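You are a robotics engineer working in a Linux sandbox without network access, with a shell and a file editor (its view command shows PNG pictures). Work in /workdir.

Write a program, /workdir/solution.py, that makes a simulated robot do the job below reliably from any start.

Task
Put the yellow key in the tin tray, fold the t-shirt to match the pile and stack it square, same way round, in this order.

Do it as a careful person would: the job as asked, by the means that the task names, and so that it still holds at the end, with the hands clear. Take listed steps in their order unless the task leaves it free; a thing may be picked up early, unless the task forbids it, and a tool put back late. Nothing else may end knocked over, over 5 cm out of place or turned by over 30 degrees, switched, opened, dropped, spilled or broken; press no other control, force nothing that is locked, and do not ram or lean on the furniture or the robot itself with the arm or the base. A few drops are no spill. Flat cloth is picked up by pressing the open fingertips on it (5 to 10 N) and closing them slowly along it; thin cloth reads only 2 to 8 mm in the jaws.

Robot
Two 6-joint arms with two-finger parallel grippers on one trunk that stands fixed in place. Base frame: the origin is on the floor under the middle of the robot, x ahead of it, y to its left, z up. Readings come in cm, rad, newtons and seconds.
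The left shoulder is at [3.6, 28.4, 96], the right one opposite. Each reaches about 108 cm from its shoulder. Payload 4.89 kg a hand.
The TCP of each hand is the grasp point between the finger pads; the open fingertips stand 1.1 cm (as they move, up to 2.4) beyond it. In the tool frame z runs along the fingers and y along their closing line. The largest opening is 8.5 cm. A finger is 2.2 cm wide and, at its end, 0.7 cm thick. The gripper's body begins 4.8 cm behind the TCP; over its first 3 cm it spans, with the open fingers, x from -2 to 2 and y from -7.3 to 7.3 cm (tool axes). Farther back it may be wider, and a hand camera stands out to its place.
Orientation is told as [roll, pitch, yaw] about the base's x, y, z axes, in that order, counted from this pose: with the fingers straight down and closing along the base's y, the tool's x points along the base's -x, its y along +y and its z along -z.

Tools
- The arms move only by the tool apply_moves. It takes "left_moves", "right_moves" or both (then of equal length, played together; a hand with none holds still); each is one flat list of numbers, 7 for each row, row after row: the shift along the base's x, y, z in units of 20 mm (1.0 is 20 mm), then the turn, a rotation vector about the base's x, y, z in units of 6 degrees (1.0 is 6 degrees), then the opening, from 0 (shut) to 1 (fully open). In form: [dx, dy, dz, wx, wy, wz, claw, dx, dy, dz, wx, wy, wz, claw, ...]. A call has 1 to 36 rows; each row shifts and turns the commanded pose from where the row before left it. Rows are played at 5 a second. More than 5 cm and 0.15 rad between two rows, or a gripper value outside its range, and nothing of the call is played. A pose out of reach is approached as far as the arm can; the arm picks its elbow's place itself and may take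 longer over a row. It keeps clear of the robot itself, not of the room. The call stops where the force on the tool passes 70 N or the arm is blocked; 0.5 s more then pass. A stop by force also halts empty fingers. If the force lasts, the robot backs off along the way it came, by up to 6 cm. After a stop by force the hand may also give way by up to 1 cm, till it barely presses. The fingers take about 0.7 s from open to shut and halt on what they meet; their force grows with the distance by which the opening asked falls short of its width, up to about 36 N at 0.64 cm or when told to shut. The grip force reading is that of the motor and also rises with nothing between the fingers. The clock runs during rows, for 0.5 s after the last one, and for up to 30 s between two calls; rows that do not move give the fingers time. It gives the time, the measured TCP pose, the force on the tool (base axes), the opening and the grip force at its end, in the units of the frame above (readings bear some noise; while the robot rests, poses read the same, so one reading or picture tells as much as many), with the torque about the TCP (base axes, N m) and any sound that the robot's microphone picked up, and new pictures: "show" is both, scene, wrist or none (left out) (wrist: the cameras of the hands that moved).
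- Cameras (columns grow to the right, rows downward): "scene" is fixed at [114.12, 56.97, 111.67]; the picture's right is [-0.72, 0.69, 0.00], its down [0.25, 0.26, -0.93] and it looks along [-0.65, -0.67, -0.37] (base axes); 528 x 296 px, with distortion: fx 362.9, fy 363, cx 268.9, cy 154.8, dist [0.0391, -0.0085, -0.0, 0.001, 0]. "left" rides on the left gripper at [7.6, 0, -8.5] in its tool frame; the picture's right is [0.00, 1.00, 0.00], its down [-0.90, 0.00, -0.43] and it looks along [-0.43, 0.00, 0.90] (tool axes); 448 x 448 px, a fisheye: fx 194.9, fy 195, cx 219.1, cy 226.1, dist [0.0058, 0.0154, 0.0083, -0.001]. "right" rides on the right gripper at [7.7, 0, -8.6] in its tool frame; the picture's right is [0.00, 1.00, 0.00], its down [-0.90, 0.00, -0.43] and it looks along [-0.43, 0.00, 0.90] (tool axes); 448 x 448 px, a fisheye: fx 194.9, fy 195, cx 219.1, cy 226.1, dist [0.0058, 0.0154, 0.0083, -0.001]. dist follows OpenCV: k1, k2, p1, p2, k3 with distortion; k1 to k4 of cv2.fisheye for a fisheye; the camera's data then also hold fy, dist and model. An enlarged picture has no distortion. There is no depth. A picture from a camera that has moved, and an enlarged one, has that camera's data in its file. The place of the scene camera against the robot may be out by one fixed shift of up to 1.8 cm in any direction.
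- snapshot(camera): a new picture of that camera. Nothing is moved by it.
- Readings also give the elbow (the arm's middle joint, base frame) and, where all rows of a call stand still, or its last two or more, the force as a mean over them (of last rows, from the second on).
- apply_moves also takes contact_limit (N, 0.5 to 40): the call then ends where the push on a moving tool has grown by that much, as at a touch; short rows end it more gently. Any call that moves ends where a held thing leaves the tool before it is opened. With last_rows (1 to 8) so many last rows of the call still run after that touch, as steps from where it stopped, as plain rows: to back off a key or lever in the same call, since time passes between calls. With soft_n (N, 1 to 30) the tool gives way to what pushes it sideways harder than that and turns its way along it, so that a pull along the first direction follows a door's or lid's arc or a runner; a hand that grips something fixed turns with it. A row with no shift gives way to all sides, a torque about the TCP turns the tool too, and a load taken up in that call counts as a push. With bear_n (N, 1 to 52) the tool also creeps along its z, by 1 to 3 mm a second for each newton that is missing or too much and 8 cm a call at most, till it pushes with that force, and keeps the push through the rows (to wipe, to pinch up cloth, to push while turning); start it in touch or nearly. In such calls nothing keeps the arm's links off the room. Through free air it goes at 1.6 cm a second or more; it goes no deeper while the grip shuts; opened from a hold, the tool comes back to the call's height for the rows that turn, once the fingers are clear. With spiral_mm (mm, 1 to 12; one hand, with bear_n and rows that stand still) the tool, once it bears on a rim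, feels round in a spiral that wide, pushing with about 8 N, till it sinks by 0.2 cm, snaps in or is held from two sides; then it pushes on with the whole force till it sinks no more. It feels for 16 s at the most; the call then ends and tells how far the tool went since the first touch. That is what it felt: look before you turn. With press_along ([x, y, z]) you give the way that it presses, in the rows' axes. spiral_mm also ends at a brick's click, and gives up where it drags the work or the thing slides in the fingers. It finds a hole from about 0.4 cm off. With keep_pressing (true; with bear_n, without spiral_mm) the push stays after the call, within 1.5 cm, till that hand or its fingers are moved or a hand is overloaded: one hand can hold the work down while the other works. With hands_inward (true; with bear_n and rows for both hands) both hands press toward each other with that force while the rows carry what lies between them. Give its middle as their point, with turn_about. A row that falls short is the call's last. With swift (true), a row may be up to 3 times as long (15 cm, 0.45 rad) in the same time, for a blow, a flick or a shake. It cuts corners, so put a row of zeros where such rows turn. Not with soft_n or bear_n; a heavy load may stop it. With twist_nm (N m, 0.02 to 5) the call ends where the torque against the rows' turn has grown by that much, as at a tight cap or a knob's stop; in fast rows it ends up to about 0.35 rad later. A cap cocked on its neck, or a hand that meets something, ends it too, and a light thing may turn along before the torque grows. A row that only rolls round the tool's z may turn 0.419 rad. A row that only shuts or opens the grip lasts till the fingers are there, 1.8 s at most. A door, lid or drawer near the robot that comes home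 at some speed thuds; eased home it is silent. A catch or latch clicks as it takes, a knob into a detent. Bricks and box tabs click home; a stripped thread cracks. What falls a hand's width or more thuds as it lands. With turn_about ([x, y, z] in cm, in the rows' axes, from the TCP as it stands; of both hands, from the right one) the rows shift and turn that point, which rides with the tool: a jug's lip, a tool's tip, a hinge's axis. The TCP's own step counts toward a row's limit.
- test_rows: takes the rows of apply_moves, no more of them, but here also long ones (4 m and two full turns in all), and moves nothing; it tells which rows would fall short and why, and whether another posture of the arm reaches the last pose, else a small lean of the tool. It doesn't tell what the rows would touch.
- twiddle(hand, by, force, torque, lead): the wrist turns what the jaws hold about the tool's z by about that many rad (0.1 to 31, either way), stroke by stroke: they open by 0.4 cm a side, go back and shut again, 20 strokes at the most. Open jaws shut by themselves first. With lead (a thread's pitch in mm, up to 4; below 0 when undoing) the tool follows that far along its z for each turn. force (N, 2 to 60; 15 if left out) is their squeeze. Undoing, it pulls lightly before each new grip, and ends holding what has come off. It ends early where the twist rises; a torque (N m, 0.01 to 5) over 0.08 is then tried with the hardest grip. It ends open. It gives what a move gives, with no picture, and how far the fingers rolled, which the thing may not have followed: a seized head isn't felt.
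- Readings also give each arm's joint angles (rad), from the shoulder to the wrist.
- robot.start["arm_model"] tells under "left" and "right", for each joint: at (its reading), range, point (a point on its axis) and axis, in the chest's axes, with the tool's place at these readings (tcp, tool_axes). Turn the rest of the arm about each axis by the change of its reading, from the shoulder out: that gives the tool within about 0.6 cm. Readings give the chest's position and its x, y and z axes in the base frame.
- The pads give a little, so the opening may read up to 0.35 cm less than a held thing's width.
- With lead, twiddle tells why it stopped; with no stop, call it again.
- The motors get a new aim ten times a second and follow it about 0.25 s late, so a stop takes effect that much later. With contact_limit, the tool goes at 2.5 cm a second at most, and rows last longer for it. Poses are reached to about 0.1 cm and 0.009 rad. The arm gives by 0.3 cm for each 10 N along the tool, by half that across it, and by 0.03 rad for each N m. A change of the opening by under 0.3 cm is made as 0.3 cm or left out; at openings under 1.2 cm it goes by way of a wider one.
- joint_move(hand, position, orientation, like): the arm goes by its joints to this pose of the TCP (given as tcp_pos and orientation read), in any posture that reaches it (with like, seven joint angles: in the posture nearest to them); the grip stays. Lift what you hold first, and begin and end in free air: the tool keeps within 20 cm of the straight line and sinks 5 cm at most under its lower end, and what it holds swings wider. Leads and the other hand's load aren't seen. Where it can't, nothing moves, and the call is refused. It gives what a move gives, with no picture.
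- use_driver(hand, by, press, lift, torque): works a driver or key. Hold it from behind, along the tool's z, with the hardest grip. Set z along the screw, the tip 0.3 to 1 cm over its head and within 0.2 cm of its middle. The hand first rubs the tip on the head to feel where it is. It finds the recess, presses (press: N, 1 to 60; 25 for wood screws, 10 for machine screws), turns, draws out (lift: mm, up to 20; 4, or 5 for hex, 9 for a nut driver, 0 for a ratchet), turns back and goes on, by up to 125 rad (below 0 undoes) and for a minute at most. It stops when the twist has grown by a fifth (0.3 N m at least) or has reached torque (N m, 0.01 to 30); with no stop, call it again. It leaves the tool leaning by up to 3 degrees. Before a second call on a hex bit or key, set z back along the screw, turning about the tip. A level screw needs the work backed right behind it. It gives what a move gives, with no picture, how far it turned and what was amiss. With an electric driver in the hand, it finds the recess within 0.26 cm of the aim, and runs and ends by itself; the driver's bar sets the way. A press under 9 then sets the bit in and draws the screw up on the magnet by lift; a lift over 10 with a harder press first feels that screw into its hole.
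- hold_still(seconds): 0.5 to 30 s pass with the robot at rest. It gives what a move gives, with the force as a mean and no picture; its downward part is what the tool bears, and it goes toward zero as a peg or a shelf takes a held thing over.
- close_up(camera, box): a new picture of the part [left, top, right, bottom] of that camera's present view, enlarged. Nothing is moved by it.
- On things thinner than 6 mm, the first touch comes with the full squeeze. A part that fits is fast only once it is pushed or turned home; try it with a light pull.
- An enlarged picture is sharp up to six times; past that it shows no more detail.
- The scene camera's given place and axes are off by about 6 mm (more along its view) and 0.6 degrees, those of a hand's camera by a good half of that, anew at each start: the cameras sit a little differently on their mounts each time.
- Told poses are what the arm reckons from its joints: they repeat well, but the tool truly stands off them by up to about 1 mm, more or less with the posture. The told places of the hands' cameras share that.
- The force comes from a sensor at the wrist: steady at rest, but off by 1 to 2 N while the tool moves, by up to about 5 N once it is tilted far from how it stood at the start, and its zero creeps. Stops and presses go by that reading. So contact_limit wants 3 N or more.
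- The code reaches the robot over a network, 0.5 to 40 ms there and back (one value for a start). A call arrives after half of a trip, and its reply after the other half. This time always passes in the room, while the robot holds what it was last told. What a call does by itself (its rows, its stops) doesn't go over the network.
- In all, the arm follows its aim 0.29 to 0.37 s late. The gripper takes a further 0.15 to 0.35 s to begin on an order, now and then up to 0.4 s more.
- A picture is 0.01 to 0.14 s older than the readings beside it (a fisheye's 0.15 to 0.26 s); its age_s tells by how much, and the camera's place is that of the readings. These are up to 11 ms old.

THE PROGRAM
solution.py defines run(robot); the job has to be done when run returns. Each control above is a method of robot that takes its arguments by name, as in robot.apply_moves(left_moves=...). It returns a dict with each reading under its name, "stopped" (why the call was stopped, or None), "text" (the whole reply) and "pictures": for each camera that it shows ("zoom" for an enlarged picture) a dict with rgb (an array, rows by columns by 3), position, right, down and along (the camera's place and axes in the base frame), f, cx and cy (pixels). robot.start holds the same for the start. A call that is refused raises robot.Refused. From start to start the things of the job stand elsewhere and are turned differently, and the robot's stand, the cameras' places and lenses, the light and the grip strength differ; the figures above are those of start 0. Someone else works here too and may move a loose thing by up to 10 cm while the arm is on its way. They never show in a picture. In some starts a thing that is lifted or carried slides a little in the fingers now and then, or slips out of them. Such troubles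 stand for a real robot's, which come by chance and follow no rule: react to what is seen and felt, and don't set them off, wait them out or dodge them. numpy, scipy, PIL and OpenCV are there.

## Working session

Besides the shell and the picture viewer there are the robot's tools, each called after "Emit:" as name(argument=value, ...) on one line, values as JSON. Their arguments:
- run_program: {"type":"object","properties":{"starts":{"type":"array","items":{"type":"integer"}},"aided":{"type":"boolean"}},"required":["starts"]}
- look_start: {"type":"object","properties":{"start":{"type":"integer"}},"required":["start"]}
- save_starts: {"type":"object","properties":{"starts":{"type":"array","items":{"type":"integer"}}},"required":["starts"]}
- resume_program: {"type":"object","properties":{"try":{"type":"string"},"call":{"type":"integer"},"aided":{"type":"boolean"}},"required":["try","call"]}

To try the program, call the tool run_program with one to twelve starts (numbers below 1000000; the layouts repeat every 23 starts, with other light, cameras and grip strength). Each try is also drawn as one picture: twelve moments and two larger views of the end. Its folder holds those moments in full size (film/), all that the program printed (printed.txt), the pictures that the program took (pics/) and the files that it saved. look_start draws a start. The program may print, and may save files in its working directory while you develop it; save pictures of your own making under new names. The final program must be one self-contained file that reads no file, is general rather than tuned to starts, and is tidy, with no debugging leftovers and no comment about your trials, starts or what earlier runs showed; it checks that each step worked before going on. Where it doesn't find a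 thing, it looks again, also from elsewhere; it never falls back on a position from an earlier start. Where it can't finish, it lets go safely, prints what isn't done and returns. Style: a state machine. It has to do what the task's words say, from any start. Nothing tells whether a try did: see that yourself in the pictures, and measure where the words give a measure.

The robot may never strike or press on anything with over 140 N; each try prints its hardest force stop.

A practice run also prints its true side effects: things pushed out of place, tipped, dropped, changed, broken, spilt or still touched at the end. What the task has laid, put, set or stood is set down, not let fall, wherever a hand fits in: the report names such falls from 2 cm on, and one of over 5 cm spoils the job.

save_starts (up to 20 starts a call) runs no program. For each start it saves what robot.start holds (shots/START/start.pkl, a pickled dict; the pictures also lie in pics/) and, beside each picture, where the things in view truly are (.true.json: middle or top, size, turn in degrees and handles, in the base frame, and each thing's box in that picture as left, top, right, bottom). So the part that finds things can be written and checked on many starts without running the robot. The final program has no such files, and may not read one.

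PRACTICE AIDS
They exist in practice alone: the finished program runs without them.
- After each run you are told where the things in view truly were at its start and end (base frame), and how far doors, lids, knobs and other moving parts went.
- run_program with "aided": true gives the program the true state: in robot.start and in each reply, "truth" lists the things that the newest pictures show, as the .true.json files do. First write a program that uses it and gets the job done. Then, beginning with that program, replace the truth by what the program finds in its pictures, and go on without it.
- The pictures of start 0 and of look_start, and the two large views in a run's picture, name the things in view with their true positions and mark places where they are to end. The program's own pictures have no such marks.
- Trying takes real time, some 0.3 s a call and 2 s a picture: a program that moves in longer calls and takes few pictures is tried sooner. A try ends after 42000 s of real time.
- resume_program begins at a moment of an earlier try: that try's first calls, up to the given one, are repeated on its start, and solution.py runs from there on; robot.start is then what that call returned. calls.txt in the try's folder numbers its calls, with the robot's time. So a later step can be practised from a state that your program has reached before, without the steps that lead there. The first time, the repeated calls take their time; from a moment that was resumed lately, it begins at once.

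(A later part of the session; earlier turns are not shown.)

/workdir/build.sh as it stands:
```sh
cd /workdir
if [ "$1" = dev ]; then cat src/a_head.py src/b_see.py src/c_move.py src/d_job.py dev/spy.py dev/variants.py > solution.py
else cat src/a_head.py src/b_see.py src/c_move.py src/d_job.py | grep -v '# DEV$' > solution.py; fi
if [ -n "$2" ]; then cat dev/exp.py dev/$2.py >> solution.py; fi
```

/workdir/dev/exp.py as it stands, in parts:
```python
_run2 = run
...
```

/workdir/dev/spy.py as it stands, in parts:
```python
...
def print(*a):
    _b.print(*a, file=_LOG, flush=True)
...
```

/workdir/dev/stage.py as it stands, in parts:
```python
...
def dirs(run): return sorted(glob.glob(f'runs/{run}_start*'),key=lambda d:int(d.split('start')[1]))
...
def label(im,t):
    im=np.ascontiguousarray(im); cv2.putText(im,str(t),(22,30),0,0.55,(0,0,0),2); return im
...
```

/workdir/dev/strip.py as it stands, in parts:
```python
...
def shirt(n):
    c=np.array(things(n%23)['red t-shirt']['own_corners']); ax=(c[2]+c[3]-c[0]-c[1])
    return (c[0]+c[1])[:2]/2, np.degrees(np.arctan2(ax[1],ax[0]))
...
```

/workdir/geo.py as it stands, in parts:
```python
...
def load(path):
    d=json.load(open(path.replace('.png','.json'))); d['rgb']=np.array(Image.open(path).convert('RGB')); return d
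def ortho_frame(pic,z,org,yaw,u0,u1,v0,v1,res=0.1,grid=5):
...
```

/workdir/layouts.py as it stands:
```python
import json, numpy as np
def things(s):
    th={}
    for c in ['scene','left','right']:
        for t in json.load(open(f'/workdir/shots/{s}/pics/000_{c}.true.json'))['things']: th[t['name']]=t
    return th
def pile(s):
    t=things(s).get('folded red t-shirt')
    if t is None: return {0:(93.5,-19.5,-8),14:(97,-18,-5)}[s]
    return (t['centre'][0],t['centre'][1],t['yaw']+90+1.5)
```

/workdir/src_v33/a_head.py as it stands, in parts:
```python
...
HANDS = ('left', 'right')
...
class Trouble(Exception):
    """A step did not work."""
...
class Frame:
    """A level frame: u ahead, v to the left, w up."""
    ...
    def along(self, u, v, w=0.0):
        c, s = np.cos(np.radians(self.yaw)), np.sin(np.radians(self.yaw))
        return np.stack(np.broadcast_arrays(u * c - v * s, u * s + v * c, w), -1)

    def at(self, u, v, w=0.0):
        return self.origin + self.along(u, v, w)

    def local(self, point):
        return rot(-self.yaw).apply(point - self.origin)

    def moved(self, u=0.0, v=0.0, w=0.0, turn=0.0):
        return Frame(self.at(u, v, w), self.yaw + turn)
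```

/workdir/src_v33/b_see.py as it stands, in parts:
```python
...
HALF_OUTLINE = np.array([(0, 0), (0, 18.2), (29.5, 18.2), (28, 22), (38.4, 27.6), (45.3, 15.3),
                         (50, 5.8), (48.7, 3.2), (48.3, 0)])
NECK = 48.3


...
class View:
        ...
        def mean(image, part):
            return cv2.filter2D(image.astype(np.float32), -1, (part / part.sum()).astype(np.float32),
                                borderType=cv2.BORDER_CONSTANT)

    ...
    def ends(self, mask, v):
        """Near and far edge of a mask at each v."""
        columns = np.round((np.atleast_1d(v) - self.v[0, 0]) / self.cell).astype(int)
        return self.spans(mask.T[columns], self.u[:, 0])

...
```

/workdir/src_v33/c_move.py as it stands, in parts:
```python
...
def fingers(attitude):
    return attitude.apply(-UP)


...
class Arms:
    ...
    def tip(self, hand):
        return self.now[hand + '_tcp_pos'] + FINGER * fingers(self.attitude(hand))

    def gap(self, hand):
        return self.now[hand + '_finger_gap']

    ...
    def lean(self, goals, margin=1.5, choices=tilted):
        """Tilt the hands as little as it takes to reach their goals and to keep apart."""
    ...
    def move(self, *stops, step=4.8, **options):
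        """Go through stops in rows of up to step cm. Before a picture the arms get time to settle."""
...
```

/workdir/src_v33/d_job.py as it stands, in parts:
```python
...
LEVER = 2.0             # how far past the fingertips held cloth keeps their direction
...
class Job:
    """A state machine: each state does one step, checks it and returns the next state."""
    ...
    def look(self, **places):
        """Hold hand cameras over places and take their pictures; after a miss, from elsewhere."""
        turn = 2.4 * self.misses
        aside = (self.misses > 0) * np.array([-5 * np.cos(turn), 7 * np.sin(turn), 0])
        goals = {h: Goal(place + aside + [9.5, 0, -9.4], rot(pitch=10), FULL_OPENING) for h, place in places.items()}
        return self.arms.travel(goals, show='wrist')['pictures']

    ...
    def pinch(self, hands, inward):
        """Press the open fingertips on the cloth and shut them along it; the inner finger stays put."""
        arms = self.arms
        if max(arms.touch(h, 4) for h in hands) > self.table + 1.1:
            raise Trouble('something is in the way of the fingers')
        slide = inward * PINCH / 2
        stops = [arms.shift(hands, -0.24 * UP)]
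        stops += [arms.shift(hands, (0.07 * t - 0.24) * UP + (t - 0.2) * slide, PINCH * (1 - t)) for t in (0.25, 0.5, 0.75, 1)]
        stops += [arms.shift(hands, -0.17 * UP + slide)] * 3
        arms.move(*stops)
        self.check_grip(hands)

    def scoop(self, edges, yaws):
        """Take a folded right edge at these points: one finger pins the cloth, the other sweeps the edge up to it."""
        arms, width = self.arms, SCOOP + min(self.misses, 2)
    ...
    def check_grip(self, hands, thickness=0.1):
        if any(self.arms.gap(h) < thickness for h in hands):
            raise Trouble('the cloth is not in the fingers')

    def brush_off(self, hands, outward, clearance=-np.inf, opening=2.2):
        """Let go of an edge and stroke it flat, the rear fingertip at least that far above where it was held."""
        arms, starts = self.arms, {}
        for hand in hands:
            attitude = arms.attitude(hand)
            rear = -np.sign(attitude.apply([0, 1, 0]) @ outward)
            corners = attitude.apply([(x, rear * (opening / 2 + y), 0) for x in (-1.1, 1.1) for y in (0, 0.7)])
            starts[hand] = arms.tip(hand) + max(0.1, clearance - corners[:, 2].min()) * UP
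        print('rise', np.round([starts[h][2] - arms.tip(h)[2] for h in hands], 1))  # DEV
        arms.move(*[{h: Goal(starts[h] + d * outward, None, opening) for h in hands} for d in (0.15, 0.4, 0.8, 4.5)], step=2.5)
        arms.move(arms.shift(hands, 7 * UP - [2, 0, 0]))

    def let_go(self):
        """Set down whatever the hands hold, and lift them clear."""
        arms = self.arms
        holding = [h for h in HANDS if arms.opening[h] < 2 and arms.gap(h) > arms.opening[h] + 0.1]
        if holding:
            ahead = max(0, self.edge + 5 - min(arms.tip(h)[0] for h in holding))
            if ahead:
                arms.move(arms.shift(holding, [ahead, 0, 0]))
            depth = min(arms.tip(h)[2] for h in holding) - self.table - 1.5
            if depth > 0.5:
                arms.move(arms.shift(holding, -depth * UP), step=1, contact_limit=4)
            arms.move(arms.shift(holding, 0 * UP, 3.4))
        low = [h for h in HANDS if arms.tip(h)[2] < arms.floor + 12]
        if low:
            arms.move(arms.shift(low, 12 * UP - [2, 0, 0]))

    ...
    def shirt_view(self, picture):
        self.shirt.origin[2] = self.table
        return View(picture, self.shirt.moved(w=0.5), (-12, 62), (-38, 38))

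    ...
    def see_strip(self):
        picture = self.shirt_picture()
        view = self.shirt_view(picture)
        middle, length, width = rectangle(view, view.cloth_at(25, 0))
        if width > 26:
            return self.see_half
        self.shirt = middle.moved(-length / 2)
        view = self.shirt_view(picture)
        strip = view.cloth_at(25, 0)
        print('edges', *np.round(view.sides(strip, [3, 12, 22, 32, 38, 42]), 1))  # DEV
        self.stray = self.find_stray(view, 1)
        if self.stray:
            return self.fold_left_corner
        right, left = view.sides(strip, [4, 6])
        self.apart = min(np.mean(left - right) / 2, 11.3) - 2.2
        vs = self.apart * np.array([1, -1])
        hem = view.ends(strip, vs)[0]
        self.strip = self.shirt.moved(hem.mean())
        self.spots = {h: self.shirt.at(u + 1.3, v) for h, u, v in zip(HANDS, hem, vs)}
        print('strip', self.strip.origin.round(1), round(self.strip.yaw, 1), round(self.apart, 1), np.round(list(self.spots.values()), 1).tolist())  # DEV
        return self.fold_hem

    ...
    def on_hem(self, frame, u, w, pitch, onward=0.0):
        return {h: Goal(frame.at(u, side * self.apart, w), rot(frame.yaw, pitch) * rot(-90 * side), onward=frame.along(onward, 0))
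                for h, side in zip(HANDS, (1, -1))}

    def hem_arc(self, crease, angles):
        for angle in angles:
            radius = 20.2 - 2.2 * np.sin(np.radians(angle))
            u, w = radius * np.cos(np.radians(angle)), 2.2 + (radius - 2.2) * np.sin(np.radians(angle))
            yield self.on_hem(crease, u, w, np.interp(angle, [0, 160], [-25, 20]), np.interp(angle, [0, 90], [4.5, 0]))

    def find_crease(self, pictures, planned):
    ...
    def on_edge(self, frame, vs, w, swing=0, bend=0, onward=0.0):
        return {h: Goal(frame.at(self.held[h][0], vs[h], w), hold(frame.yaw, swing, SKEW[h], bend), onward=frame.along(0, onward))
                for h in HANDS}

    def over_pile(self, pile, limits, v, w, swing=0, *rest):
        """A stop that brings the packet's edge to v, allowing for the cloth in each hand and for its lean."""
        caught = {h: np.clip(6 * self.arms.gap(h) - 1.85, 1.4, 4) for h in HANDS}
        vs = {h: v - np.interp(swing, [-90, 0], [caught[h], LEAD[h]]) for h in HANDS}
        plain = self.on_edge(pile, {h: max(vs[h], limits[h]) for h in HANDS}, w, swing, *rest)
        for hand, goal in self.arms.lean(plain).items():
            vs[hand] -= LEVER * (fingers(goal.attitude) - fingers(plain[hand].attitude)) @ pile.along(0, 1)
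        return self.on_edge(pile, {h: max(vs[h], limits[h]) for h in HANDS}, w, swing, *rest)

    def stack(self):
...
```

View /workdir/view/a.png

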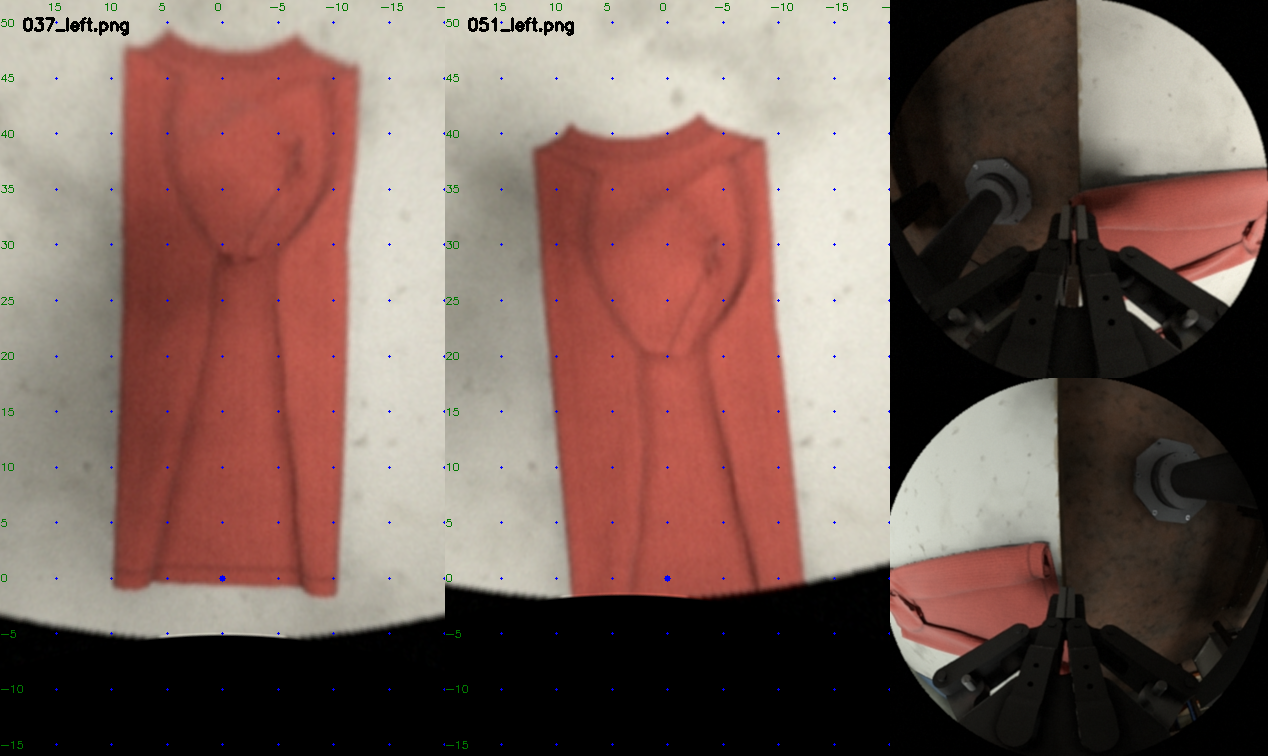

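```bash
cd /workdir; cat > dev/skew.py <<'E'
import sys; sys.path.insert(0,'/workdir/dev')
from stage import *
from scipy import ndimage
rows=[]; sl=[]
for run in sys.argv[1:]:
  for d in dirs(run):
    t=open(d+'/log.txt').read()
    if 'STATE stack' not in t: continue
    cur=None
    for l in t.split('\n'):
        if l.startswith('STATE'): cur=l.split()[1]; first=True
        if 'held thing left' in l: print(d,cur)
        g=re.findall(r'gap=(0\.\d+)',l)
        if cur and cur.startswith(('fold_right','fold_left')) and g and first: sl.append(float(g[0])); first=False
    b=t.split('STATE fold_hem')[-1].split('STATE')[0]; ls=[l for l in b.split('\n') if l.startswith('  #')]
    lay=ls[-3]; o=[eval(x) for x in re.findall(r'o=(\[.*?\])',lay)]; g=[float(x) for x in re.findall(r'gap=([\d.]+)',lay)]
    m=re.findall(r'packet Frame\(origin=array\(\[(.*?)\]\), yaw=np.float64\((.*?)\)\)',t)[-1]
    po=np.array(m[0].split(','),float); py=float(m[1])
    f=sorted(glob.glob(d+'/pics/*_left.png'))[-1]
    a=ortho_frame(load(f),75.3,po,py,-16,16,-15,15,0.1,0).astype(float)
    red=ndimage.binary_opening((a[...,0]-a[...,1]>0.25*a[...,0])&(a[...,0]>70),iterations=2); lab,_=ndimage.label(red); red=lab==lab[160,150]
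    near=[16-0.1*np.flatnonzero(red[:,c]).max() for c in (70,230)]
    R=__import__('scipy.spatial.transform',fromlist=['Rotation']).Rotation
    ah=[R.from_euler('xyz',x,degrees=True).apply([0,0,-1])@[np.cos(np.radians(py)),np.sin(np.radians(py)),0] for x in o]
    sd=[R.from_euler('xyz',x,degrees=True).apply([0,0,-1])@[-np.sin(np.radians(py)),np.cos(np.radians(py)),0] for x in o]
    gr=re.findall(r'laid .* \[(.*)\]',t)
    rows.append((ah[1]-ah[0],d[5:],ah,sd,g,near,re.findall(r'rise (.*)',b)[0]))
rows.sort()
for r in rows: print('%-12s ahead %5.2f %5.2f side %5.2f %5.2f gaps %.2f %.2f near L %5.1f R %5.1f slant %4.1f'%(r[1],*r[2],*r[3],*r[4],*r[5],r[5][1]-r[5][0]),r[6])
X=np.array([(1,r[0],r[4][1]-r[4][0]) for r in rows]); y=np.array([r[5][1]-r[5][0] for r in rows]); c=np.linalg.lstsq(X,y,rcond=None)[0]; print(c,np.std(y),np.std(y-X@c))
print(np.sort(sl)[:15],len(sl))
E
python3 dev/skew.py 029 030 032 033
```

```text
Traceback (most recent call last):
  File "/workdir/dev/skew.py", line 27, in <module>
    rows.append((ah[1]-ah[0],d[5:],ah,sd,g,near,re.findall(r'rise (.*)',b)[0]))
                                                ~~~~~~~~~~~~~~~~~~~~~~~~~~^^^
IndexError: list index out of range
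```

```bash
cd /workdir; sed -i "s/re.findall(r'rise (.\*)',b)\[0\]/''.join(re.findall(r'rise (.*)',b))/" dev/skew.py; python3 dev/skew.py 029 030 032 033
```

```text
runs/029_start12 put_key
runs/030_start70 take_key
runs/032_start30 take_key
runs/032_start34 put_key
runs/033_start57 fold_hem
runs/033_start61 take_key
030_start70  ahead -0.42 -0.24 side -0.02  0.19 gaps 0.36 0.53 near L -11.6 R -10.6 slant  1.0 [0.1 0.4]
030_start24  ahead -0.42 -0.23 side -0.01  0.12 gaps 0.29 0.40 near L -11.4 R -10.4 slant  1.0 [0.1 0.4]
030_start47  ahead -0.42 -0.23 side  0.00  0.13 gaps 0.31 0.35 near L  -9.8 R -11.3 slant -1.5 [0.1 0.4]
029_start1   ahead -0.42 -0.23 side -0.00  0.20 gaps 0.26 0.26 near L -11.4 R -11.8 slant -0.4 
033_start50  ahead -0.42 -0.17 side -0.00  0.20 gaps 0.27 0.19 near L -12.7 R -12.0 slant  0.7 [0.1 0.5]
032_start93  ahead -0.42 -0.16 side -0.02  0.13 gaps 0.40 0.43 near L  -8.8 R -11.3 slant -2.5 [0.1 0.4]
033_start63  ahead -0.42 -0.16 side -0.00  0.20 gaps 0.42 0.34 near L -11.7 R -11.6 slant  0.1 [0.1 0.5]
032_start40  ahead -0.42 -0.16 side  0.01  0.13 gaps 0.46 0.42 near L -11.8 R -11.2 slant  0.6 [0.1 0.4]
032_start41  ahead -0.42 -0.15 side  0.02  0.13 gaps 0.30 0.23 near L -11.6 R -12.5 slant -0.9 [0.1 0.4]
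029_start18  ahead -0.42 -0.14 side -0.00  0.17 gaps 0.39 0.48 near L -12.1 R -11.1 slant  1.0 
033_start64  ahead -0.42 -0.14 side -0.00  0.10 gaps 0.35 0.35 near L -12.1 R -11.7 slant  0.4 [0.1 0.4]
029_start16  ahead -0.42 -0.14 side  0.01  0.26 gaps 0.20 0.20 near L -12.4 R -12.5 slant -0.1 
029_start21  ahead -0.42 -0.09 side -0.00  0.32 gaps 0.23 0.20 near L -12.7 R -12.0 slant  0.7 
033_start67  ahead -0.42 -0.09 side  0.01  0.27 gaps 0.42 0.27 near L -11.6 R -11.9 slant -0.3 [0.1 0.7]
029_start7   ahead -0.42 -0.09 side  0.02  0.34 gaps 0.42 0.23 near L -11.6 R -12.4 slant -0.8 
029_start17  ahead -0.42 -0.09 side  0.00  0.12 gaps 0.35 0.24 near L -12.1 R -12.0 slant  0.1 
033_start65  ahead -0.42 -0.08 side  0.01  0.27 gaps 0.32 0.36 near L -12.0 R -11.3 slant  0.7 [0.1 0.7]
033_start68  ahead -0.42 -0.07 side  0.01  0.17 gaps 0.28 0.28 near L -12.4 R -12.2 slant  0.2 [0.1 0.6]
033_start57  ahead -0.42 -0.07 side  0.00  0.10 gaps 0.33 0.40 near L  -5.7 R  -9.9 slant -4.2 [0.1 0.5]
032_start30  ahead -0.42 -0.02 side  0.01  0.21 gaps 0.29 0.36 near L -11.4 R -12.2 slant -0.8 [0.1 0.7]
032_start44  ahead -0.42 -0.02 side  0.00  0.14 gaps 0.36 0.23 near L -11.9 R -12.0 slant -0.1 [0.1 0.6]
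033_start61  ahead -0.42 -0.01 side  0.00  0.24 gaps 0.19 0.27 near L -12.4 R -11.6 slant  0.8 [0.1 0.7]
030_start25  ahead -0.42  0.04 side -0.01  0.31 gaps 0.38 0.48 near L -11.9 R -10.6 slant  1.3 [0.1 0.9]
029_start2   ahead -0.42  0.04 side -0.01  0.26 gaps 0.20 0.28 near L -12.9 R -11.9 slant  1.0 
030_start36  ahead -0.29  0.18 side  0.00  0.44 gaps 0.33 0.33 near L -11.8 R -10.9 slant  0.9 [0.1 1.3]
029_start6   ahead -0.42  0.05 side  0.01  0.38 gaps 0.44 0.27 near L -12.2 R -11.3 slant  0.9 
032_start34  ahead -0.42  0.05 side  0.02  0.19 gaps 0.29 0.32 near L -12.1 R -12.5 slant -0.4 [0.1 0.8]
030_start32  ahead -0.42  0.05 side -0.00  0.40 gaps 0.23 0.36 near L -12.7 R -11.6 slant  1.1 [0.1 1. ]
032_start33  ahead -0.42  0.06 side -0.01  0.32 gaps 0.31 0.27 near L -12.7 R -11.9 slant  0.8 [0.1 0.9]
033_start48  ahead -0.42  0.06 side -0.01  0.31 gaps 0.41 0.36 near L  -6.9 R -11.1 slant -4.2 [0.1 0.9]
030_start23  ahead -0.42  0.06 side  0.00  0.16 gaps 0.36 0.26 near L -11.9 R -11.9 slant  0.0 [0.1 0.7]
033_start69  ahead -0.42  0.06 side -0.02  0.22 gaps 0.28 0.28 near L -12.9 R -11.3 slant  1.6 [0.1 0.8]
030_start46  ahead -0.42  0.08 side -0.00  0.28 gaps 0.40 0.32 near L -12.1 R -11.8 slant  0.3 [0.1 0.9]
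032_start59  ahead -0.29  0.25 side  0.00  0.26 gaps 0.29 0.29 near L -12.7 R -11.8 slant  0.9 [0.1 1.2]
033_start58  ahead -0.42  0.12 side -0.01  0.42 gaps 0.45 0.45 near L -11.9 R -10.4 slant  1.5 [0.1 1.2]
032_start43  ahead -0.42  0.14 side -0.01  0.18 gaps 0.28 0.43 near L -12.7 R -10.7 slant  2.0 [0.1 0.9]
029_start0   ahead -0.42  0.15 side  0.01  0.20 gaps 0.32 0.45 near L -11.6 R -10.8 slant  0.8 
032_start31  ahead -0.42  0.23 side -0.01  0.40 gaps 0.29 0.44 near L -12.2 R -11.0 slant  1.2 [0.1 1.4]
033_start54  ahead -0.42  0.24 side  0.00  0.45 gaps 0.28 0.28 near L -12.5 R -11.8 slant  0.7 [0.1 1.4]
029_start12  ahead -0.42  0.27 side  0.01  0.32 gaps 0.41 0.35 near L -11.8 R -11.5 slant  0.3 
030_start37  ahead -0.29  0.40 side -0.00  0.56 gaps 0.28 0.28 near L -12.8 R -11.6 slant  1.2 [0.1 1.9]
032_start60  ahead -0.36  0.34 side -0.00  0.57 gaps 0.45 0.35 near L -12.3 R -11.0 slant  1.3 [0.1 1.8]
030_start28  ahead -0.42  0.30 side -0.00  0.51 gaps 0.36 0.31 near L -12.2 R -11.1 slant  1.1 [0.1 1.6]
029_start3   ahead -0.42  0.37 side -0.00  0.50 gaps 0.29 0.40 near L -12.5 R -11.2 slant  1.3 
030_start26  ahead -0.42  0.37 side  0.00  0.60 gaps 0.32 0.28 near L -11.7 R -11.6 slant  0.1 [0.1 1.8]
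030_start49  ahead -0.42  0.40 side  0.01  0.46 gaps 0.32 0.32 near L -11.6 R -11.4 slant  0.2 [0.1 1.7]
032_start51  ahead -0.42  0.42 side -0.00  0.58 gaps 0.33 0.30 near L -12.6 R -11.5 slant  1.1 [0.1 1.9]
[-0.7213551   2.18926749  2.69470905] 1.2579813098799373 1.1702576650516516
[0.2  0.21 0.23 0.23 0.23 0.23 0.23 0.23 0.24 0.24 0.24 0.24 0.24 0.24
 0.24] 95
```

```bash
cd /workdir; python3 - <<'E'
p='src/d_job.py'; s=open(p).read()
def rep(a,b,n=1):
    global s
    assert s.count(a)==n,(a,s.count(a)); s=s.replace(a,b)
rep("aside = (self.misses > 0) * np.array([-5 * np.cos(turn), 7 * np.sin(turn), 0])","aside = np.array([3 * np.cos(turn) - 3, 7 * np.sin(turn), 0])")
rep("""        arms.move(*stops)
        self.check_grip(hands)
""","""        arms.move(*stops)
        if min(arms.gap(h) for h in hands) < 0.16:
            self.brush_off(hands, -inward, 0.45)
            raise Trouble('the fingers have pinched too little cloth')
""")
rep("self.edge + 5 - min","self.edge + 3 - min")
rep("""    def brush_off(self""",'''    def overshoot(self, stop, way):
        """How much farther that way each hand brings its cloth because it has to lean at a stop."""
        return {h: LEVER * (fingers(goal.attitude) - fingers(stop[h].attitude)) @ way for h, goal in self.arms.lean(stop).items()}

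    def brush_off(self''')
rep("""        plain = self.on_edge(pile, {h: max(vs[h], limits[h]) for h in HANDS}, w, swing, *rest)
        for hand, goal in self.arms.lean(plain).items():
            vs[hand] -= LEVER * (fingers(goal.attitude) - fingers(plain[hand].attitude)) @ pile.along(0, 1)
        return self.on_edge(pile, {h: max(vs[h], limits[h]) for h in HANDS}, w, swing, *rest)
""","""        plain = self.on_edge(pile, {h: max(vs[h], limits[h]) for h in HANDS}, w, swing, *rest)
        past = self.overshoot(plain, pile.along(0, 1))
        return self.on_edge(pile, {h: max(vs[h] - past[h], limits[h]) for h in HANDS}, w, swing, *rest)
""")
rep("""            yield self.on_hem(crease, u, w, np.interp(angle, [0, 160], [-25, 20]), np.interp(angle, [0, 90], [4.5, 0]))
""","""            stop = self.on_hem(crease, u, w, np.interp(angle, [0, 160], [-25, 20]), np.interp(angle, [0, 90], [4.5, 0]))
            past = self.overshoot(stop, crease.along(1, 0))
            yield {h: replace(stop[h], tip=stop[h].tip - crease.along(past[h] * (angle < 70), 0)) for h in HANDS}
""")
rep("""        self.shirt = middle.moved(-length / 2)
        view = self.shirt_view(picture)
""","""        hem = middle.moved(length / 2 - LENGTH)
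        if self.shirt.local(hem.origin)[0] < -3:
            self.shirt = hem
            return self.see_strip
        self.shirt = middle.moved(-length / 2)
        view = self.shirt_view(picture)
""")
rep("""        hem = view.ends(strip, vs)[0]
        self.strip = self.shirt.moved(hem.mean())
        self.spots = {h: self.shirt.at(u + 1.3, v) for h, u, v in zip(HANDS, hem, vs)}
""","""        us = view.ends(strip, vs)[0]
        self.strip = self.shirt.moved(us.mean())
        self.spots = {h: self.shirt.at(u + 1.3, v) for h, u, v in zip(HANDS, us, vs)}
""")
open(p,'w').write(s)
p='src/b_see.py'; s=open(p).read()
rep("NECK = 48.3\n","NECK = HALF_OUTLINE[-1, 0]\nLENGTH = HALF_OUTLINE[:, 0].max()\n")
open(p,'w').write(s)
E
sh build.sh dev; python3 dev/mock2.py q 0 1 2 3 4 5 6 7 8 9 10 11 12 13 14 15 16 17 18 19 20 21 22 2>&1 | cut -c1-140; cat dev/exp.py | head -40; grep -n "" runs/033_start57/calls.txt | sed -n 25,45p | cut -c1-150
```

```text
0 t 105 {'reachl': (0.0, 35), 'cam': (3.3, 25), 'j6': (84.9, 49), 'x': (35.7, 57), 'reachr': (0.3, 72), 'apart': (0.7, 89)} ['[ 35.5 -25.   
1 t 104 {'reachl': (0.2, 22), 'cam': (7.6, 25), 'j6': (75.1, 9), 'x': (31.5, 56), 'reachr': (0.7, 82), 'apart': (0.6, 87)} ['[ 33.  -22.5   
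2 t 105 {'reachl': (1.8, 44), 'cam': (8.7, 77), 'j6': (57.8, 49), 'x': (30.8, 57), 'reachr': (0.7, 83), 'apart': (1.4, 88)} ['[ 37.3 -26.   
3 t 102 {'reachl': (0.8, 28), 'cam': (3.6, 76), 'j6': (54.2, 47), 'x': (34.8, 55), 'reachr': (0.8, 90), 'apart': (2.1, 70)} ['[ 37.3 -26.   
4 t 105 {'reachl': (0.2, 22), 'cam': (9.0, 78), 'j6': (70.1, 49), 'x': (30.7, 57), 'reachr': (0.7, 89), 'apart': (2.3, 78)} ['[ 37.3 -26.   
5 t 107 {'reachl': (0.3, 22), 'cam': (4.1, 80), 'j6': (48.6, 50), 'x': (36.1, 59), 'reachr': (0.3, 57), 'apart': (2.0, 78)} ['[ 37.3 -26.   
6 t 105 {'reachl': (0.8, 57), 'cam': (7.8, 78), 'j6': (55.3, 57), 'x': (31.7, 57), 'reachr': (0.5, 93), 'apart': (0.8, 89)} ['[ 37.3 -26.   
7 t 105 {'reachl': (0.0, 35), 'cam': (7.6, 26), 'j6': (69.5, 49), 'x': (31.6, 57), 'reachr': (0.5, 72), 'apart': (1.0, 92)} ['[ 37.3 -26.   
8 t 105 {'reachl': (0.2, 36), 'cam': (6.0, 28), 'j6': (57.8, 58), 'x': (36.3, 58), 'reachr': (0.1, 56), 'apart': (1.7, 78)} ['[ 37.3 -26.   
9 t 105 {'reachl': (0.6, 21), 'cam': (7.6, 61), 'j6': (54.1, 57), 'x': (31.6, 57), 'reachr': (0.6, 92), 'apart': (1.8, 74)} ['[ 37.3 -26.   
10 t 105 {'reachl': (0.2, 22), 'cam': (7.2, 26), 'j6': (76.5, 50), 'x': (36.3, 57), 'reachr': (0.6, 92), 'apart': (1.1, 89)} ['[ 37.3 -26.  
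11 t 105 {'reachl': (0.5, 27), 'cam': (7.6, 41), 'j6': (69.1, 49), 'x': (31.6, 57), 'reachr': (0.4, 71), 'apart': (2.4, 71)} ['[ 37.3 -26.  
12 t 107 {'reachl': (0.4, 23), 'cam': (7.1, 79), 'j6': (55.6, 58), 'x': (32.9, 58), 'reachr': (0.7, 81), 'apart': (0.3, 90)} ['[ 37.3 -26.  
13 t 108 {'reachl': (0.0, 85), 'cam': (3.8, 40), 'j6': (58.5, 50), 'x': (41.0, 58), 'reachr': (0.8, 106), 'apart': (0.6, 91)} ['[ 37.3 -26. 
14 t 107 {'reachl': (0.3, 22), 'cam': (3.2, 78), 'j6': (58.8, 49), 'x': (41.2, 57), 'reachr': (0.1, 55), 'apart': (0.3, 90)} ['[ 37.3 -26.  
15 t 105 {'reachl': (-0.1, 21), 'cam': (9.0, 77), 'j6': (76.4, 49), 'x': (30.7, 57), 'reachr': (0.5, 92), 'apart': (1.8, 88)} ['[ 37.3 -26. 
16 t 105 {'reachl': (0.0, 21), 'cam': (9.0, 77), 'j6': (80.2, 48), 'x': (30.7, 56), 'reachr': (0.7, 63), 'apart': (1.5, 92)} ['[ 37.3 -26.  
17 t 106 {'reachl': (0.1, 89), 'cam': (6.0, 25), 'j6': (75.8, 49), 'x': (31.5, 57), 'reachr': (0.7, 83), 'apart': (-0.3, 89)} ['[ 37.3 -26. 
18 t 104 {'reachl': (0.0, 81), 'cam': (6.4, 23), 'j6': (88.3, 46), 'x': (31.0, 55), 'reachr': (0.9, 87), 'apart': (-0.5, 87)} ['[ 37.3 -26. 
19 t 105 {'reachl': (0.1, 21), 'cam': (7.3, 40), 'j6': (64.2, 48), 'x': (31.6, 56), 'reachr': (0.6, 92), 'apart': (1.1, 88)} ['[ 37.3 -26.  
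20 t 107 {'reachl': (0.4, 28), 'cam': (2.8, 26), 'j6': (72.5, 9), 'x': (34.9, 58), 'reachr': (0.2, 72), 'apart': (2.3, 79)} ['[ 37.3 -26.   
21 t 105 {'reachl': (0.2, 22), 'cam': (8.7, 41), 'j6': (76.2, 49), 'x': (31.5, 57), 'reachr': (0.6, 63), 'apart': (0.7, 89)} ['[ 37.3 -26.  
22 t 106 {'reachl': (0.2, 22), 'cam': (7.2, 26), 'j6': (80.9, 13), 'x': (30.2, 57), 'reachr': (1.0, 64), 'apart': (1.0, 93)} ['[ 37.3 -26.  

_run2 = run
def run(robot):
    if robot.start['time'] < 1: return _run2(robot)
    global _LOG
    _LOG = open('log.txt', 'w')
    r = Spy(robot); r.start = dict(robot.start)
    r.start.setdefault('arm_model', {h: {'point': [[6, y, 0]]} for h, y in (('left', 42), ('right', -42))})
    job = Job(r); job.table = job.arms.floor = 74.1; job.edge = 50
    try: experiment(job, job.arms)
    except Exception: print(_tb.format_exc()); _b.print('CRASH')
25:25 56.9 s apply_moves
26:26 58.6 s apply_moves
27:27 59.6 s apply_moves
28:28 62.1 s apply_moves
29:29 65.8 s apply_moves
30:30 67.3 s apply_moves
31:31 68.8 s apply_moves
32:32 71.7 s apply_moves
33:33 72.1 s test_rows
34:34 73.5 s apply_moves
35:35 74.4 s apply_moves
36:36 76.0 s apply_moves
37:37 77.5 s apply_moves
38:38 78.7 s apply_moves
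39:39 82.2 s apply_moves
40:40 85.8 s apply_moves
41:41 87.2 s apply_moves
42:42 88.7 s apply_moves
43:43 91.4 s apply_moves
44:44 91.8 s test_rows
45:45 96.5 s apply_moves
```

```bash
cd /workdir; cat > dev/x6.py <<'E'

def _survey(self):
    self.table = self.arms.floor = 74.16; self.edge = 49.3; self.right_edge = 10.8
    self.shirt = Frame(np.array([55.7, 27.6, 74.16]), -1.5); self.pile = Frame(np.array([85.4, -17.7, 77.46]), -20)
    self.arms.opening = dict.fromkeys(HANDS, 0)
    if self.arms.tip('left')[0] > 55: self.brush_off(HANDS, -self.shirt.along(1, 0), 0.45)
    self.let_go()
    return self.see_strip
_survey.__name__ = 'survey'
Job.survey = _survey
def run(robot):
    robot.start.setdefault('arm_model', {h: {'point': [[6, y, 0]]} for h, y in (('left', 42), ('right', -42))})
    _run2(robot)
E
sh build.sh dev x6; python3 -c "
import pickle,glob; d=pickle.load(open(sorted(glob.glob('shots/*/start.pkl'))[0],'rb')); print(d['arm_model']['left']['point'][0], d['arm_model']['right']['point'][0])"; python3 -c "import solution"
```

```text
[6.0, 42.0, 0.0] [6.0, -42.0, 0.0]
```

Emit:
resume_program(try="033_start57", call=32, aided=true)

```text
start 57: the program ran to its end; ended at 147 s after 36 calls; force stops 0; side effects: none; picture: runs/034_start57/film.png
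truly, at the start (base frame, cm): yellow key middle [60.2, -10.1, 74.9], turned 3.0 degrees; key tray top [60.0, -22.0, 74.4], turned -90.0 degrees; red t-shirt middle [83.2, 28.0, 74.2], its own corners (two of the hem, then the upper outer ends) [[56.6, 10.7, 74.2], [57.9, 47.1, 74.3], [96.9, 54.9, 74.3], [94.9, 0.1, 74.3]], the middle of its top edge [105.6, 27.1, 74.2], 100% lying open; tin tray middle [60.0, -22.0, 75.1], turned -90.0 degrees
truly, at the end (base frame, cm): yellow key middle [59.4, -22.1, 75.3], turned 0.0 degrees; key tray top [60.0, -22.0, 74.4], turned -90.0 degrees; red t-shirt middle [85.3, -18.0, 79.5], its own corners (two of the hem, then the upper outer ends) [[98.5, -15.4, 78.6], [93.1, -24.1, 78.3], [84.4, -20.9, 79.5], [88.0, -22.7, 79.6]], the middle of its top edge [96.3, -24.0, 77.8], 28% lying open; folded red t-shirt middle [85.4, -17.7, 77.1], turned -110.0 degrees; folded red t-shirt middle [85.0, -18.3, 75.0], turned -112.0 degrees; tin tray middle [60.0, -22.0, 75.1], turned -90.0 degrees
```

Emit:
resume_program(try="033_start57", call=34, aided=true)

```text
start 57: the program ran to its end; ended at 198 s after 60 calls; force stops 0; side effects: none; picture: runs/035_start57/film.png
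truly, at the start (base frame, cm): yellow key middle [60.2, -10.1, 74.9], turned 3.0 degrees; key tray top [60.0, -22.0, 74.4], turned -90.0 degrees; red t-shirt middle [83.2, 28.0, 74.2], its own corners (two of the hem, then the upper outer ends) [[56.6, 10.7, 74.2], [57.9, 47.1, 74.3], [96.9, 54.9, 74.3], [94.9, 0.1, 74.3]], the middle of its top edge [105.6, 27.1, 74.2], 100% lying open; tin tray middle [60.0, -22.0, 75.1], turned -90.0 degrees
truly, at the end (base frame, cm): yellow key middle [59.4, -22.1, 75.3], turned 0.0 degrees; key tray top [60.0, -22.0, 74.4], turned -90.0 degrees; red t-shirt middle [68.1, 27.4, 74.1], its own corners (two of the hem, then the upper outer ends) [[48.6, 18.5, 68.6], [48.9, 30.7, 67.8], [80.3, 23.1, 76.5], [79.1, 31.7, 75.5]], the middle of its top edge [89.7, 30.0, 74.2], 48% lying open; folded red t-shirt middle [85.4, -17.7, 77.1], turned -110.0 degrees; folded red t-shirt middle [85.0, -18.3, 75.0], turned -112.0 degrees; tin tray middle [60.0, -22.0, 75.1], turned -90.0 degrees
```

```bash
cd /workdir; grep -v "^  #\|top_z" runs/034_start57/log.txt | cut -c1-200; echo ------; cut -c1-260 runs/035_start57/log.txt | grep -v top_z | head -70; python3 dev/measure.py 034; ls runs/035_start57/pics
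```

```text
{}
STATE survey 71.7
rise [0.5 0.5]
STATE see_strip 75.7
STATE see_strip 79.4
edges [-10.1 -10.3 -10.3 -10.1 -10.5 -10.5] [10.3 10.3 10.3 10.3 10.3 10.3]
past 0.1 3.0
strip [52.8 27.8 74.2] -2.3 8.0 [[54.6, 35.7, 74.2], [53.7, 19.7, 74.2]]
STATE fold_hem 80.9
far 25.7 middle [0.2 0.1] neck 25.1 share 1.0
rise [0.1 0.7]
STATE see_packet 101.8
packet Frame(origin=array([63.87049577, 26.68550727, 74.16      ]), yaw=np.float64(-0.05218096196576061)) [25.6 22.2] pile Frame(origin=array([ 85.04139397, -18.37894625,  77.46      ]), yaw=np.float6
STATE stack 105.6
held [[-9.3, -9.4, 0.5], [6.8, -8.7, 0.7]] R 10.8 start -12.0 height 24.4 end 8.4
laid [np.float64(9.3), np.float64(7.8)] [0.44, 0.64]
rise [0.1 0.1]
STATE see_stack 138.9
offset -1.1 outline [[-11.0, 12.4], [-10.0, 9.8]]
STATE measure 0
TRUTH {'name': 'key tray', 'top': [60.0, -22.0, 74.4], 'size': [10.4, 7.9], 'yaw': -90.0}
------
{}
STATE survey 73.5
  #1 t=74.4 real=17 l [52.4, 35.1, 80.3] o=[-1, 0, -91] f=[-0.4, 0.3, -0.2] gap=0.2 gf=5.8   
  #2 t=76.0 real=28 l [52.4, 35.1, 78.0] o=[-1, 0, -91] f=[0.2, -0.4, 0.4] gap=0.2 gf=5.5   
  #3 t=77.3 real=22 l [52.4, 35.1, 78.0] o=[-1, 0, -91] f=[-0.2, -0.3, 0.2] gap=3.41 gf=0.2   
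  #4 t=78.5 real=17 l [50.3, 35.1, 89.9] o=[0, 0, -91] f=[-0.4, -0.1, -1.1] gap=3.41 gf=0.1 | r [46.8, 19.4, 92.1] o=[-4, 0, 89] f=[0.1, -0.2, -0.6] gap=0.0 gf=20.7   
STATE see_strip 78.5
  #5 t=82.0 real=8 l [81.8, 27.2, 107.1] o=[0, -10, 0] f=[-0.1, -0.5, -0.1] gap=8.52 gf=0.0   PIC
STATE see_strip 82.0
  #6 t=83.8 real=5 l [73.4, 27.1, 107.1] o=[0, -10, 0] f=[-0.1, -0.4, 0.2] gap=8.52 gf=0.1   PIC
edges [-10.3 -10.3 -10.3 -10.1 -10.5 -10.5] [ 9.9 10.3 10.3 10.3 10.3 10.1]
past 0.1 13.0
strip [48.5 25.5 74.2] 5.5 8.2 [[48.8, 33.7, 74.2], [50.7, 17.5, 74.2]]
STATE fold_hem 83.8
  #7 t=87.3 real=12 l [48.8, 33.7, 78.0] o=[0, 0, -85] f=[-0.1, -0.5, 0.2] gap=3.6 gf=0.2 | r [50.8, 17.6, 78.1] o=[0, 0, 96] f=[0.4, -0.2, 0.1] gap=3.6 gf=0.0   
  #8 t=88.8 real=26 l [48.8, 33.7, 77.0] o=[0, 0, -85] f=[-0.1, -0.3, 3.0] gap=3.6 gf=0.0 STOP stopped in row 5 (left hand): the force on the tool changed by as much as was asked; the c  
  #9 t=90.2 real=28 r [50.8, 17.6, 76.9] o=[0, 0, 95] f=[-0.1, -0.5, 2.5] gap=3.6 gf=0.3 STOP stopped in row 5 (right hand): the force on the tool changed by as much as was asked; the   
  #10 t=92.9 real=64 l [50.6, 33.8, 77.0] o=[0, 0, -85] f=[-1.6, -0.3, 5.5] gap=0.0 gf=20.7 | r [52.5, 17.8, 77.0] o=[0, 0, 95] f=[-1.9, 0.1, 6.0] gap=0.29 gf=27.8   
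rise [0.5 0.4]
  #11 t=94.6 real=40 l [46.1, 33.4, 77.2] o=[0, 0, -85] f=[0.0, -0.1, -0.3] gap=2.2 gf=0.0 | r [48.1, 17.3, 77.1] o=[0, 0, 95] f=[0.5, 0.2, 0.5] gap=2.2 gf=0.1   
  #12 t=95.6 real=21 l [44.1, 33.4, 84.2] o=[0, 0, -85] f=[0.2, -0.6, -0.5] gap=2.2 gf=0.0 | r [46.0, 17.3, 84.1] o=[0, 0, 95] f=[0.5, 0.2, -0.1] gap=2.2 gf=0.0   
fold_hem: the fingers have pinched too little cloth
TROUBLE Trouble('the fingers have pinched too little cloth')
  #13 t=96.9 real=4 l [42.1, 33.4, 96.2] o=[0, 0, -85] f=[0.0, -0.3, -0.3] gap=2.2 gf=0.0 | r [44.1, 17.3, 96.1] o=[0, 0, 95] f=[0.3, -0.2, -0.9] gap=2.2 gf=0.0   
STATE see_strip 96.9
  #14 t=100.4 real=8 l [69.2, 31.9, 107.1] o=[0, -10, 0] f=[0.1, -0.4, 0.4] gap=8.52 gf=0.0   PIC
STATE see_strip 100.4
  #15 t=101.9 real=4 l [66.2, 31.2, 107.1] o=[0, -10, 0] f=[0.3, -0.3, 0.3] gap=8.52 gf=0.1   PIC
edges [-10.5 -10.5 -10.5 -10.1 -10.3 -10.5] [10.3 10.5 10.3 10.3 10.3 10.1]
past 0.2 12.0
strip [46.6 25.4 74.2] 4.2 8.3 [[47.7, 33.7, 74.2], [48.1, 17.2, 74.2]]
STATE fold_hem 101.9
  #16 t=105.5 real=14 l [47.6, 33.7, 78.0] o=[0, 0, -86] f=[0.4, -0.2, 0.4] gap=3.56 gf=0.1 | r [48.0, 17.2, 78.0] o=[0, 0, 94] f=[0.1, 0.1, -0.1] gap=3.52 gf=0.0   
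  #17 t=106.9 real=28 l [47.7, 33.7, 76.9] o=[0, 0, -86] f=[-0.6, -0.9, 2.6] gap=3.56 gf=0.2 STOP stopped in row 5 (left hand): the force on the tool changed by as much as was asked; the c  
  #18 t=108.4 real=31 r [48.1, 17.1, 76.9] o=[0, 0, 94] f=[0.3, -0.1, 2.7] gap=3.52 gf=0.1 STOP stopped in row 5 (right hand): the force on the tool changed by as much as was asked; the   
  #19 t=111.1 real=60 l [49.4, 33.8, 76.9] o=[0, 0, -86] f=[-3.0, -0.8, 5.1] gap=0.0 gf=22.2 | r [49.8, 17.3, 77.0] o=[0, 0, 94] f=[-1.8, 0.2, 5.0] gap=0.0 gf=21.1   
rise [0.5 0.4]
  #20 t=112.8 real=35 l [45.0, 33.5, 77.2] o=[0, 0, -86] f=[0.1, -0.4, -0.4] gap=2.2 gf=0.1 | r [45.3, 16.9, 77.1] o=[0, 0, 94] f=[0.9, 0.3, -0.1] gap=2.2 gf=0.0   
  #21 t=114.0 real=20 l [43.0, 33.5, 84.1] o=[0, 0, -86] f=[-0.2, -0.4, 0.1] gap=2.2 gf=0.1 | r [43.3, 16.9, 84.1] o=[0, 0, 94] f=[0.3, 0.0, -0.3] gap=2.2 gf=0.0   
fold_hem: the fingers have pinched too little cloth
TROUBLE Trouble('the fingers have pinched too little cloth')
  #22 t=115.3 real=3 l [41.0, 33.5, 96.2] o=[0, 0, -86] f=[-0.1, -0.2, -0.1] gap=2.2 gf=0.1 | r [41.2, 16.9, 96.1] o=[0, 0, 94] f=[0.2, -0.5, -0.5] gap=2.2 gf=0.1   
STATE see_strip 115.3
  #23 t=118.7 real=8 l [70.1, 19.6, 107.1] o=[0, -10, 0] f=[0.2, -0.4, 0.1] gap=8.52 gf=0.1   PIC
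edges [-10.3 -10.5 -10.5 -10.1 -10.5 -10.5] [10.9 10.5 10.3 10.3 10.3 10.1]
past 0.3 3.0
strip [45.7 25.4 74.2] 4.4 8.3 [[46.6, 33.8, 74.2], [47.3, 17.2, 74.2]]
STATE fold_hem 118.7
  #24 t=122.3 real=11 l [46.6, 33.9, 78.0] o=[0, 0, -86] f=[0.2, -1.5, 0.0] gap=3.56 gf=0.1 | r [47.4, 17.3, 78.0] o=[0, 0, 95] f=[0.4, 0.3, -0.2] gap=3.68 gf=0.0   
  #25 t=124.2 real=33 l [46.6, 33.9, 75.8] o=[0, 0, -85] f=[-1.6, -0.7, 0.1] gap=3.56 gf=0.1 STOP stopped in row 7 (left hand): the force on the tool changed by as much as was asked; the c  
  #26 t=125.7 real=34 r [47.4, 17.3, 76.8] o=[0, 0, 95] f=[-0.9, 0.1, 1.6] gap=3.68 gf=0.0 STOP stopped in row 5 (right hand): the force on the tool changed by as much as was asked; the   
  #27 t=128.4 real=69 l [48.4, 34.0, 75.8] o=[0, 0, -85] f=[-1.5, -0.6, 0.3] gap=0.0 gf=22.7 | r [49.1, 17.4, 76.6] o=[0, 0, 95] f=[-3.4, 0.0, 1.5] gap=0.0 gf=23.1   
rise [0.5 0.5]
  #28 t=130.0 real=40 l [43.9, 33.7, 76.2] o=[0, 0, -85] f=[0.2, -0.4, -0.2] gap=2.2 gf=0.0 | r [44.7, 17.1, 77.0] o=[0, 0, 95] f=[0.4, 0.0, 0.2] gap=2.2 gf=0.1   
  #29 t=131.1 real=18 l [41.9, 33.7, 83.1] o=[0, 0, -85] f=[0.3, -1.1, 0.4] gap=2.2 gf=0.0 | r [42.7, 17.1, 84.0] o=[0, 0, 95] f=[0.3, 0.1, -0.6] gap=2.2 gf=0.1   
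fold_hem: the fingers have pinched too little cloth
TROUBLE Trouble('the fingers have pinched too little cloth')
  #30 t=132.4 real=3 l [39.9, 33.7, 95.2] o=[0, 0, -85] f=[0.1, -0.5, 0.3] gap=2.2 gf=0.0 | r [40.7, 17.1, 96.0] o=[0, 0, 95] f=[-0.1, 0.0, -0.6] gap=2.2 gf=0.1   
STATE see_strip 132.4
  #31 t=135.8 real=8 l [70.9, 32.3, 107.0] o=[0, -10, 0] f=[-0.1, -0.5, 0.1] gap=8.52 gf=0.0   PIC
STATE see_strip 135.8
  #32 t=137.4 real=5 l [68.0, 31.9, 107.1] o=[0, -10, 0] f=[0.1, -1.4, 0.1] gap=8.52 gf=0.0   PIC
edges [-10.3 -10.3 -10.5 -10.1 -10.5 -10.5] [10.7 10.5 10.3 10.3 10.3 10.1]
past 0.1 3.0
strip [45.5 25.1 74.2] 4.3 8.3 [[46.6, 33.5, 74.2], [46.9, 16.9, 74.2]]
STATE fold_hem 137.4
  #33 t=140.9 real=11 l [46.6, 33.5, 78.0] o=[0, 0, -85] f=[-0.1, -0.3, 0.2] gap=3.64 gf=0.1 | r [46.9, 16.9, 78.1] o=[0, 0, 94] f=[0.4, 0.0, 0.3] gap=3.64 gf=0.0   
  #34 t=142.9 real=38 l [46.5, 33.5, 75.7] o=[0, 0, -85] f=[-1.5, -0.7, 0.1] gap=3.6 gf=0.1 STOP stopped in row 7 (left hand): the force on the tool changed by as much as was asked; the c  
  #35 t=144.7 real=37 r [46.8, 16.8, 76.1] o=[0, 0, 94] f=[-1.3, -0.1, 0.1] gap=3.6 gf=0.0 STOP stopped in row 6 (right hand): the force on the tool changed by as much as was asked; the   
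  #36 t=147.3 real=89 l [48.3, 33.6, 75.6] o=[0, 0, -85] f=[-1.3, -1.3, 0.4] gap=0.0 gf=20.5 | r [48.6, 17.0, 75.9] o=[0, 0, 94] f=[-3.2, -0.5, 0.4] gap=0.0 gf=21.9   
57 {} L [9.1 9.3 9.4] R [-11.7 -11.7 -10.6] w 21.6 | true u -11.6 11.9 v -10.8 10.0 c [ 0.  -0.3] neck [12.4 -2.2] top 81.7
046_left.json
046_left.png
046_right.json
046_right.png
052_left.json
052_left.png
054_left.json
054_left.png
064_left.json
064_left.png
066_left.json
066_left.png
076_left.json
076_left.png
087_left.json
087_left.png
088_left.json
088_left.png
098_left.json
098_left.png
099_left.json
099_left.png
109_left.json
109_left.png
110_left.json
110_left.png
120_right.json
120_right.png
121_right.json
121_right.png
122_right.json
122_right.png
```

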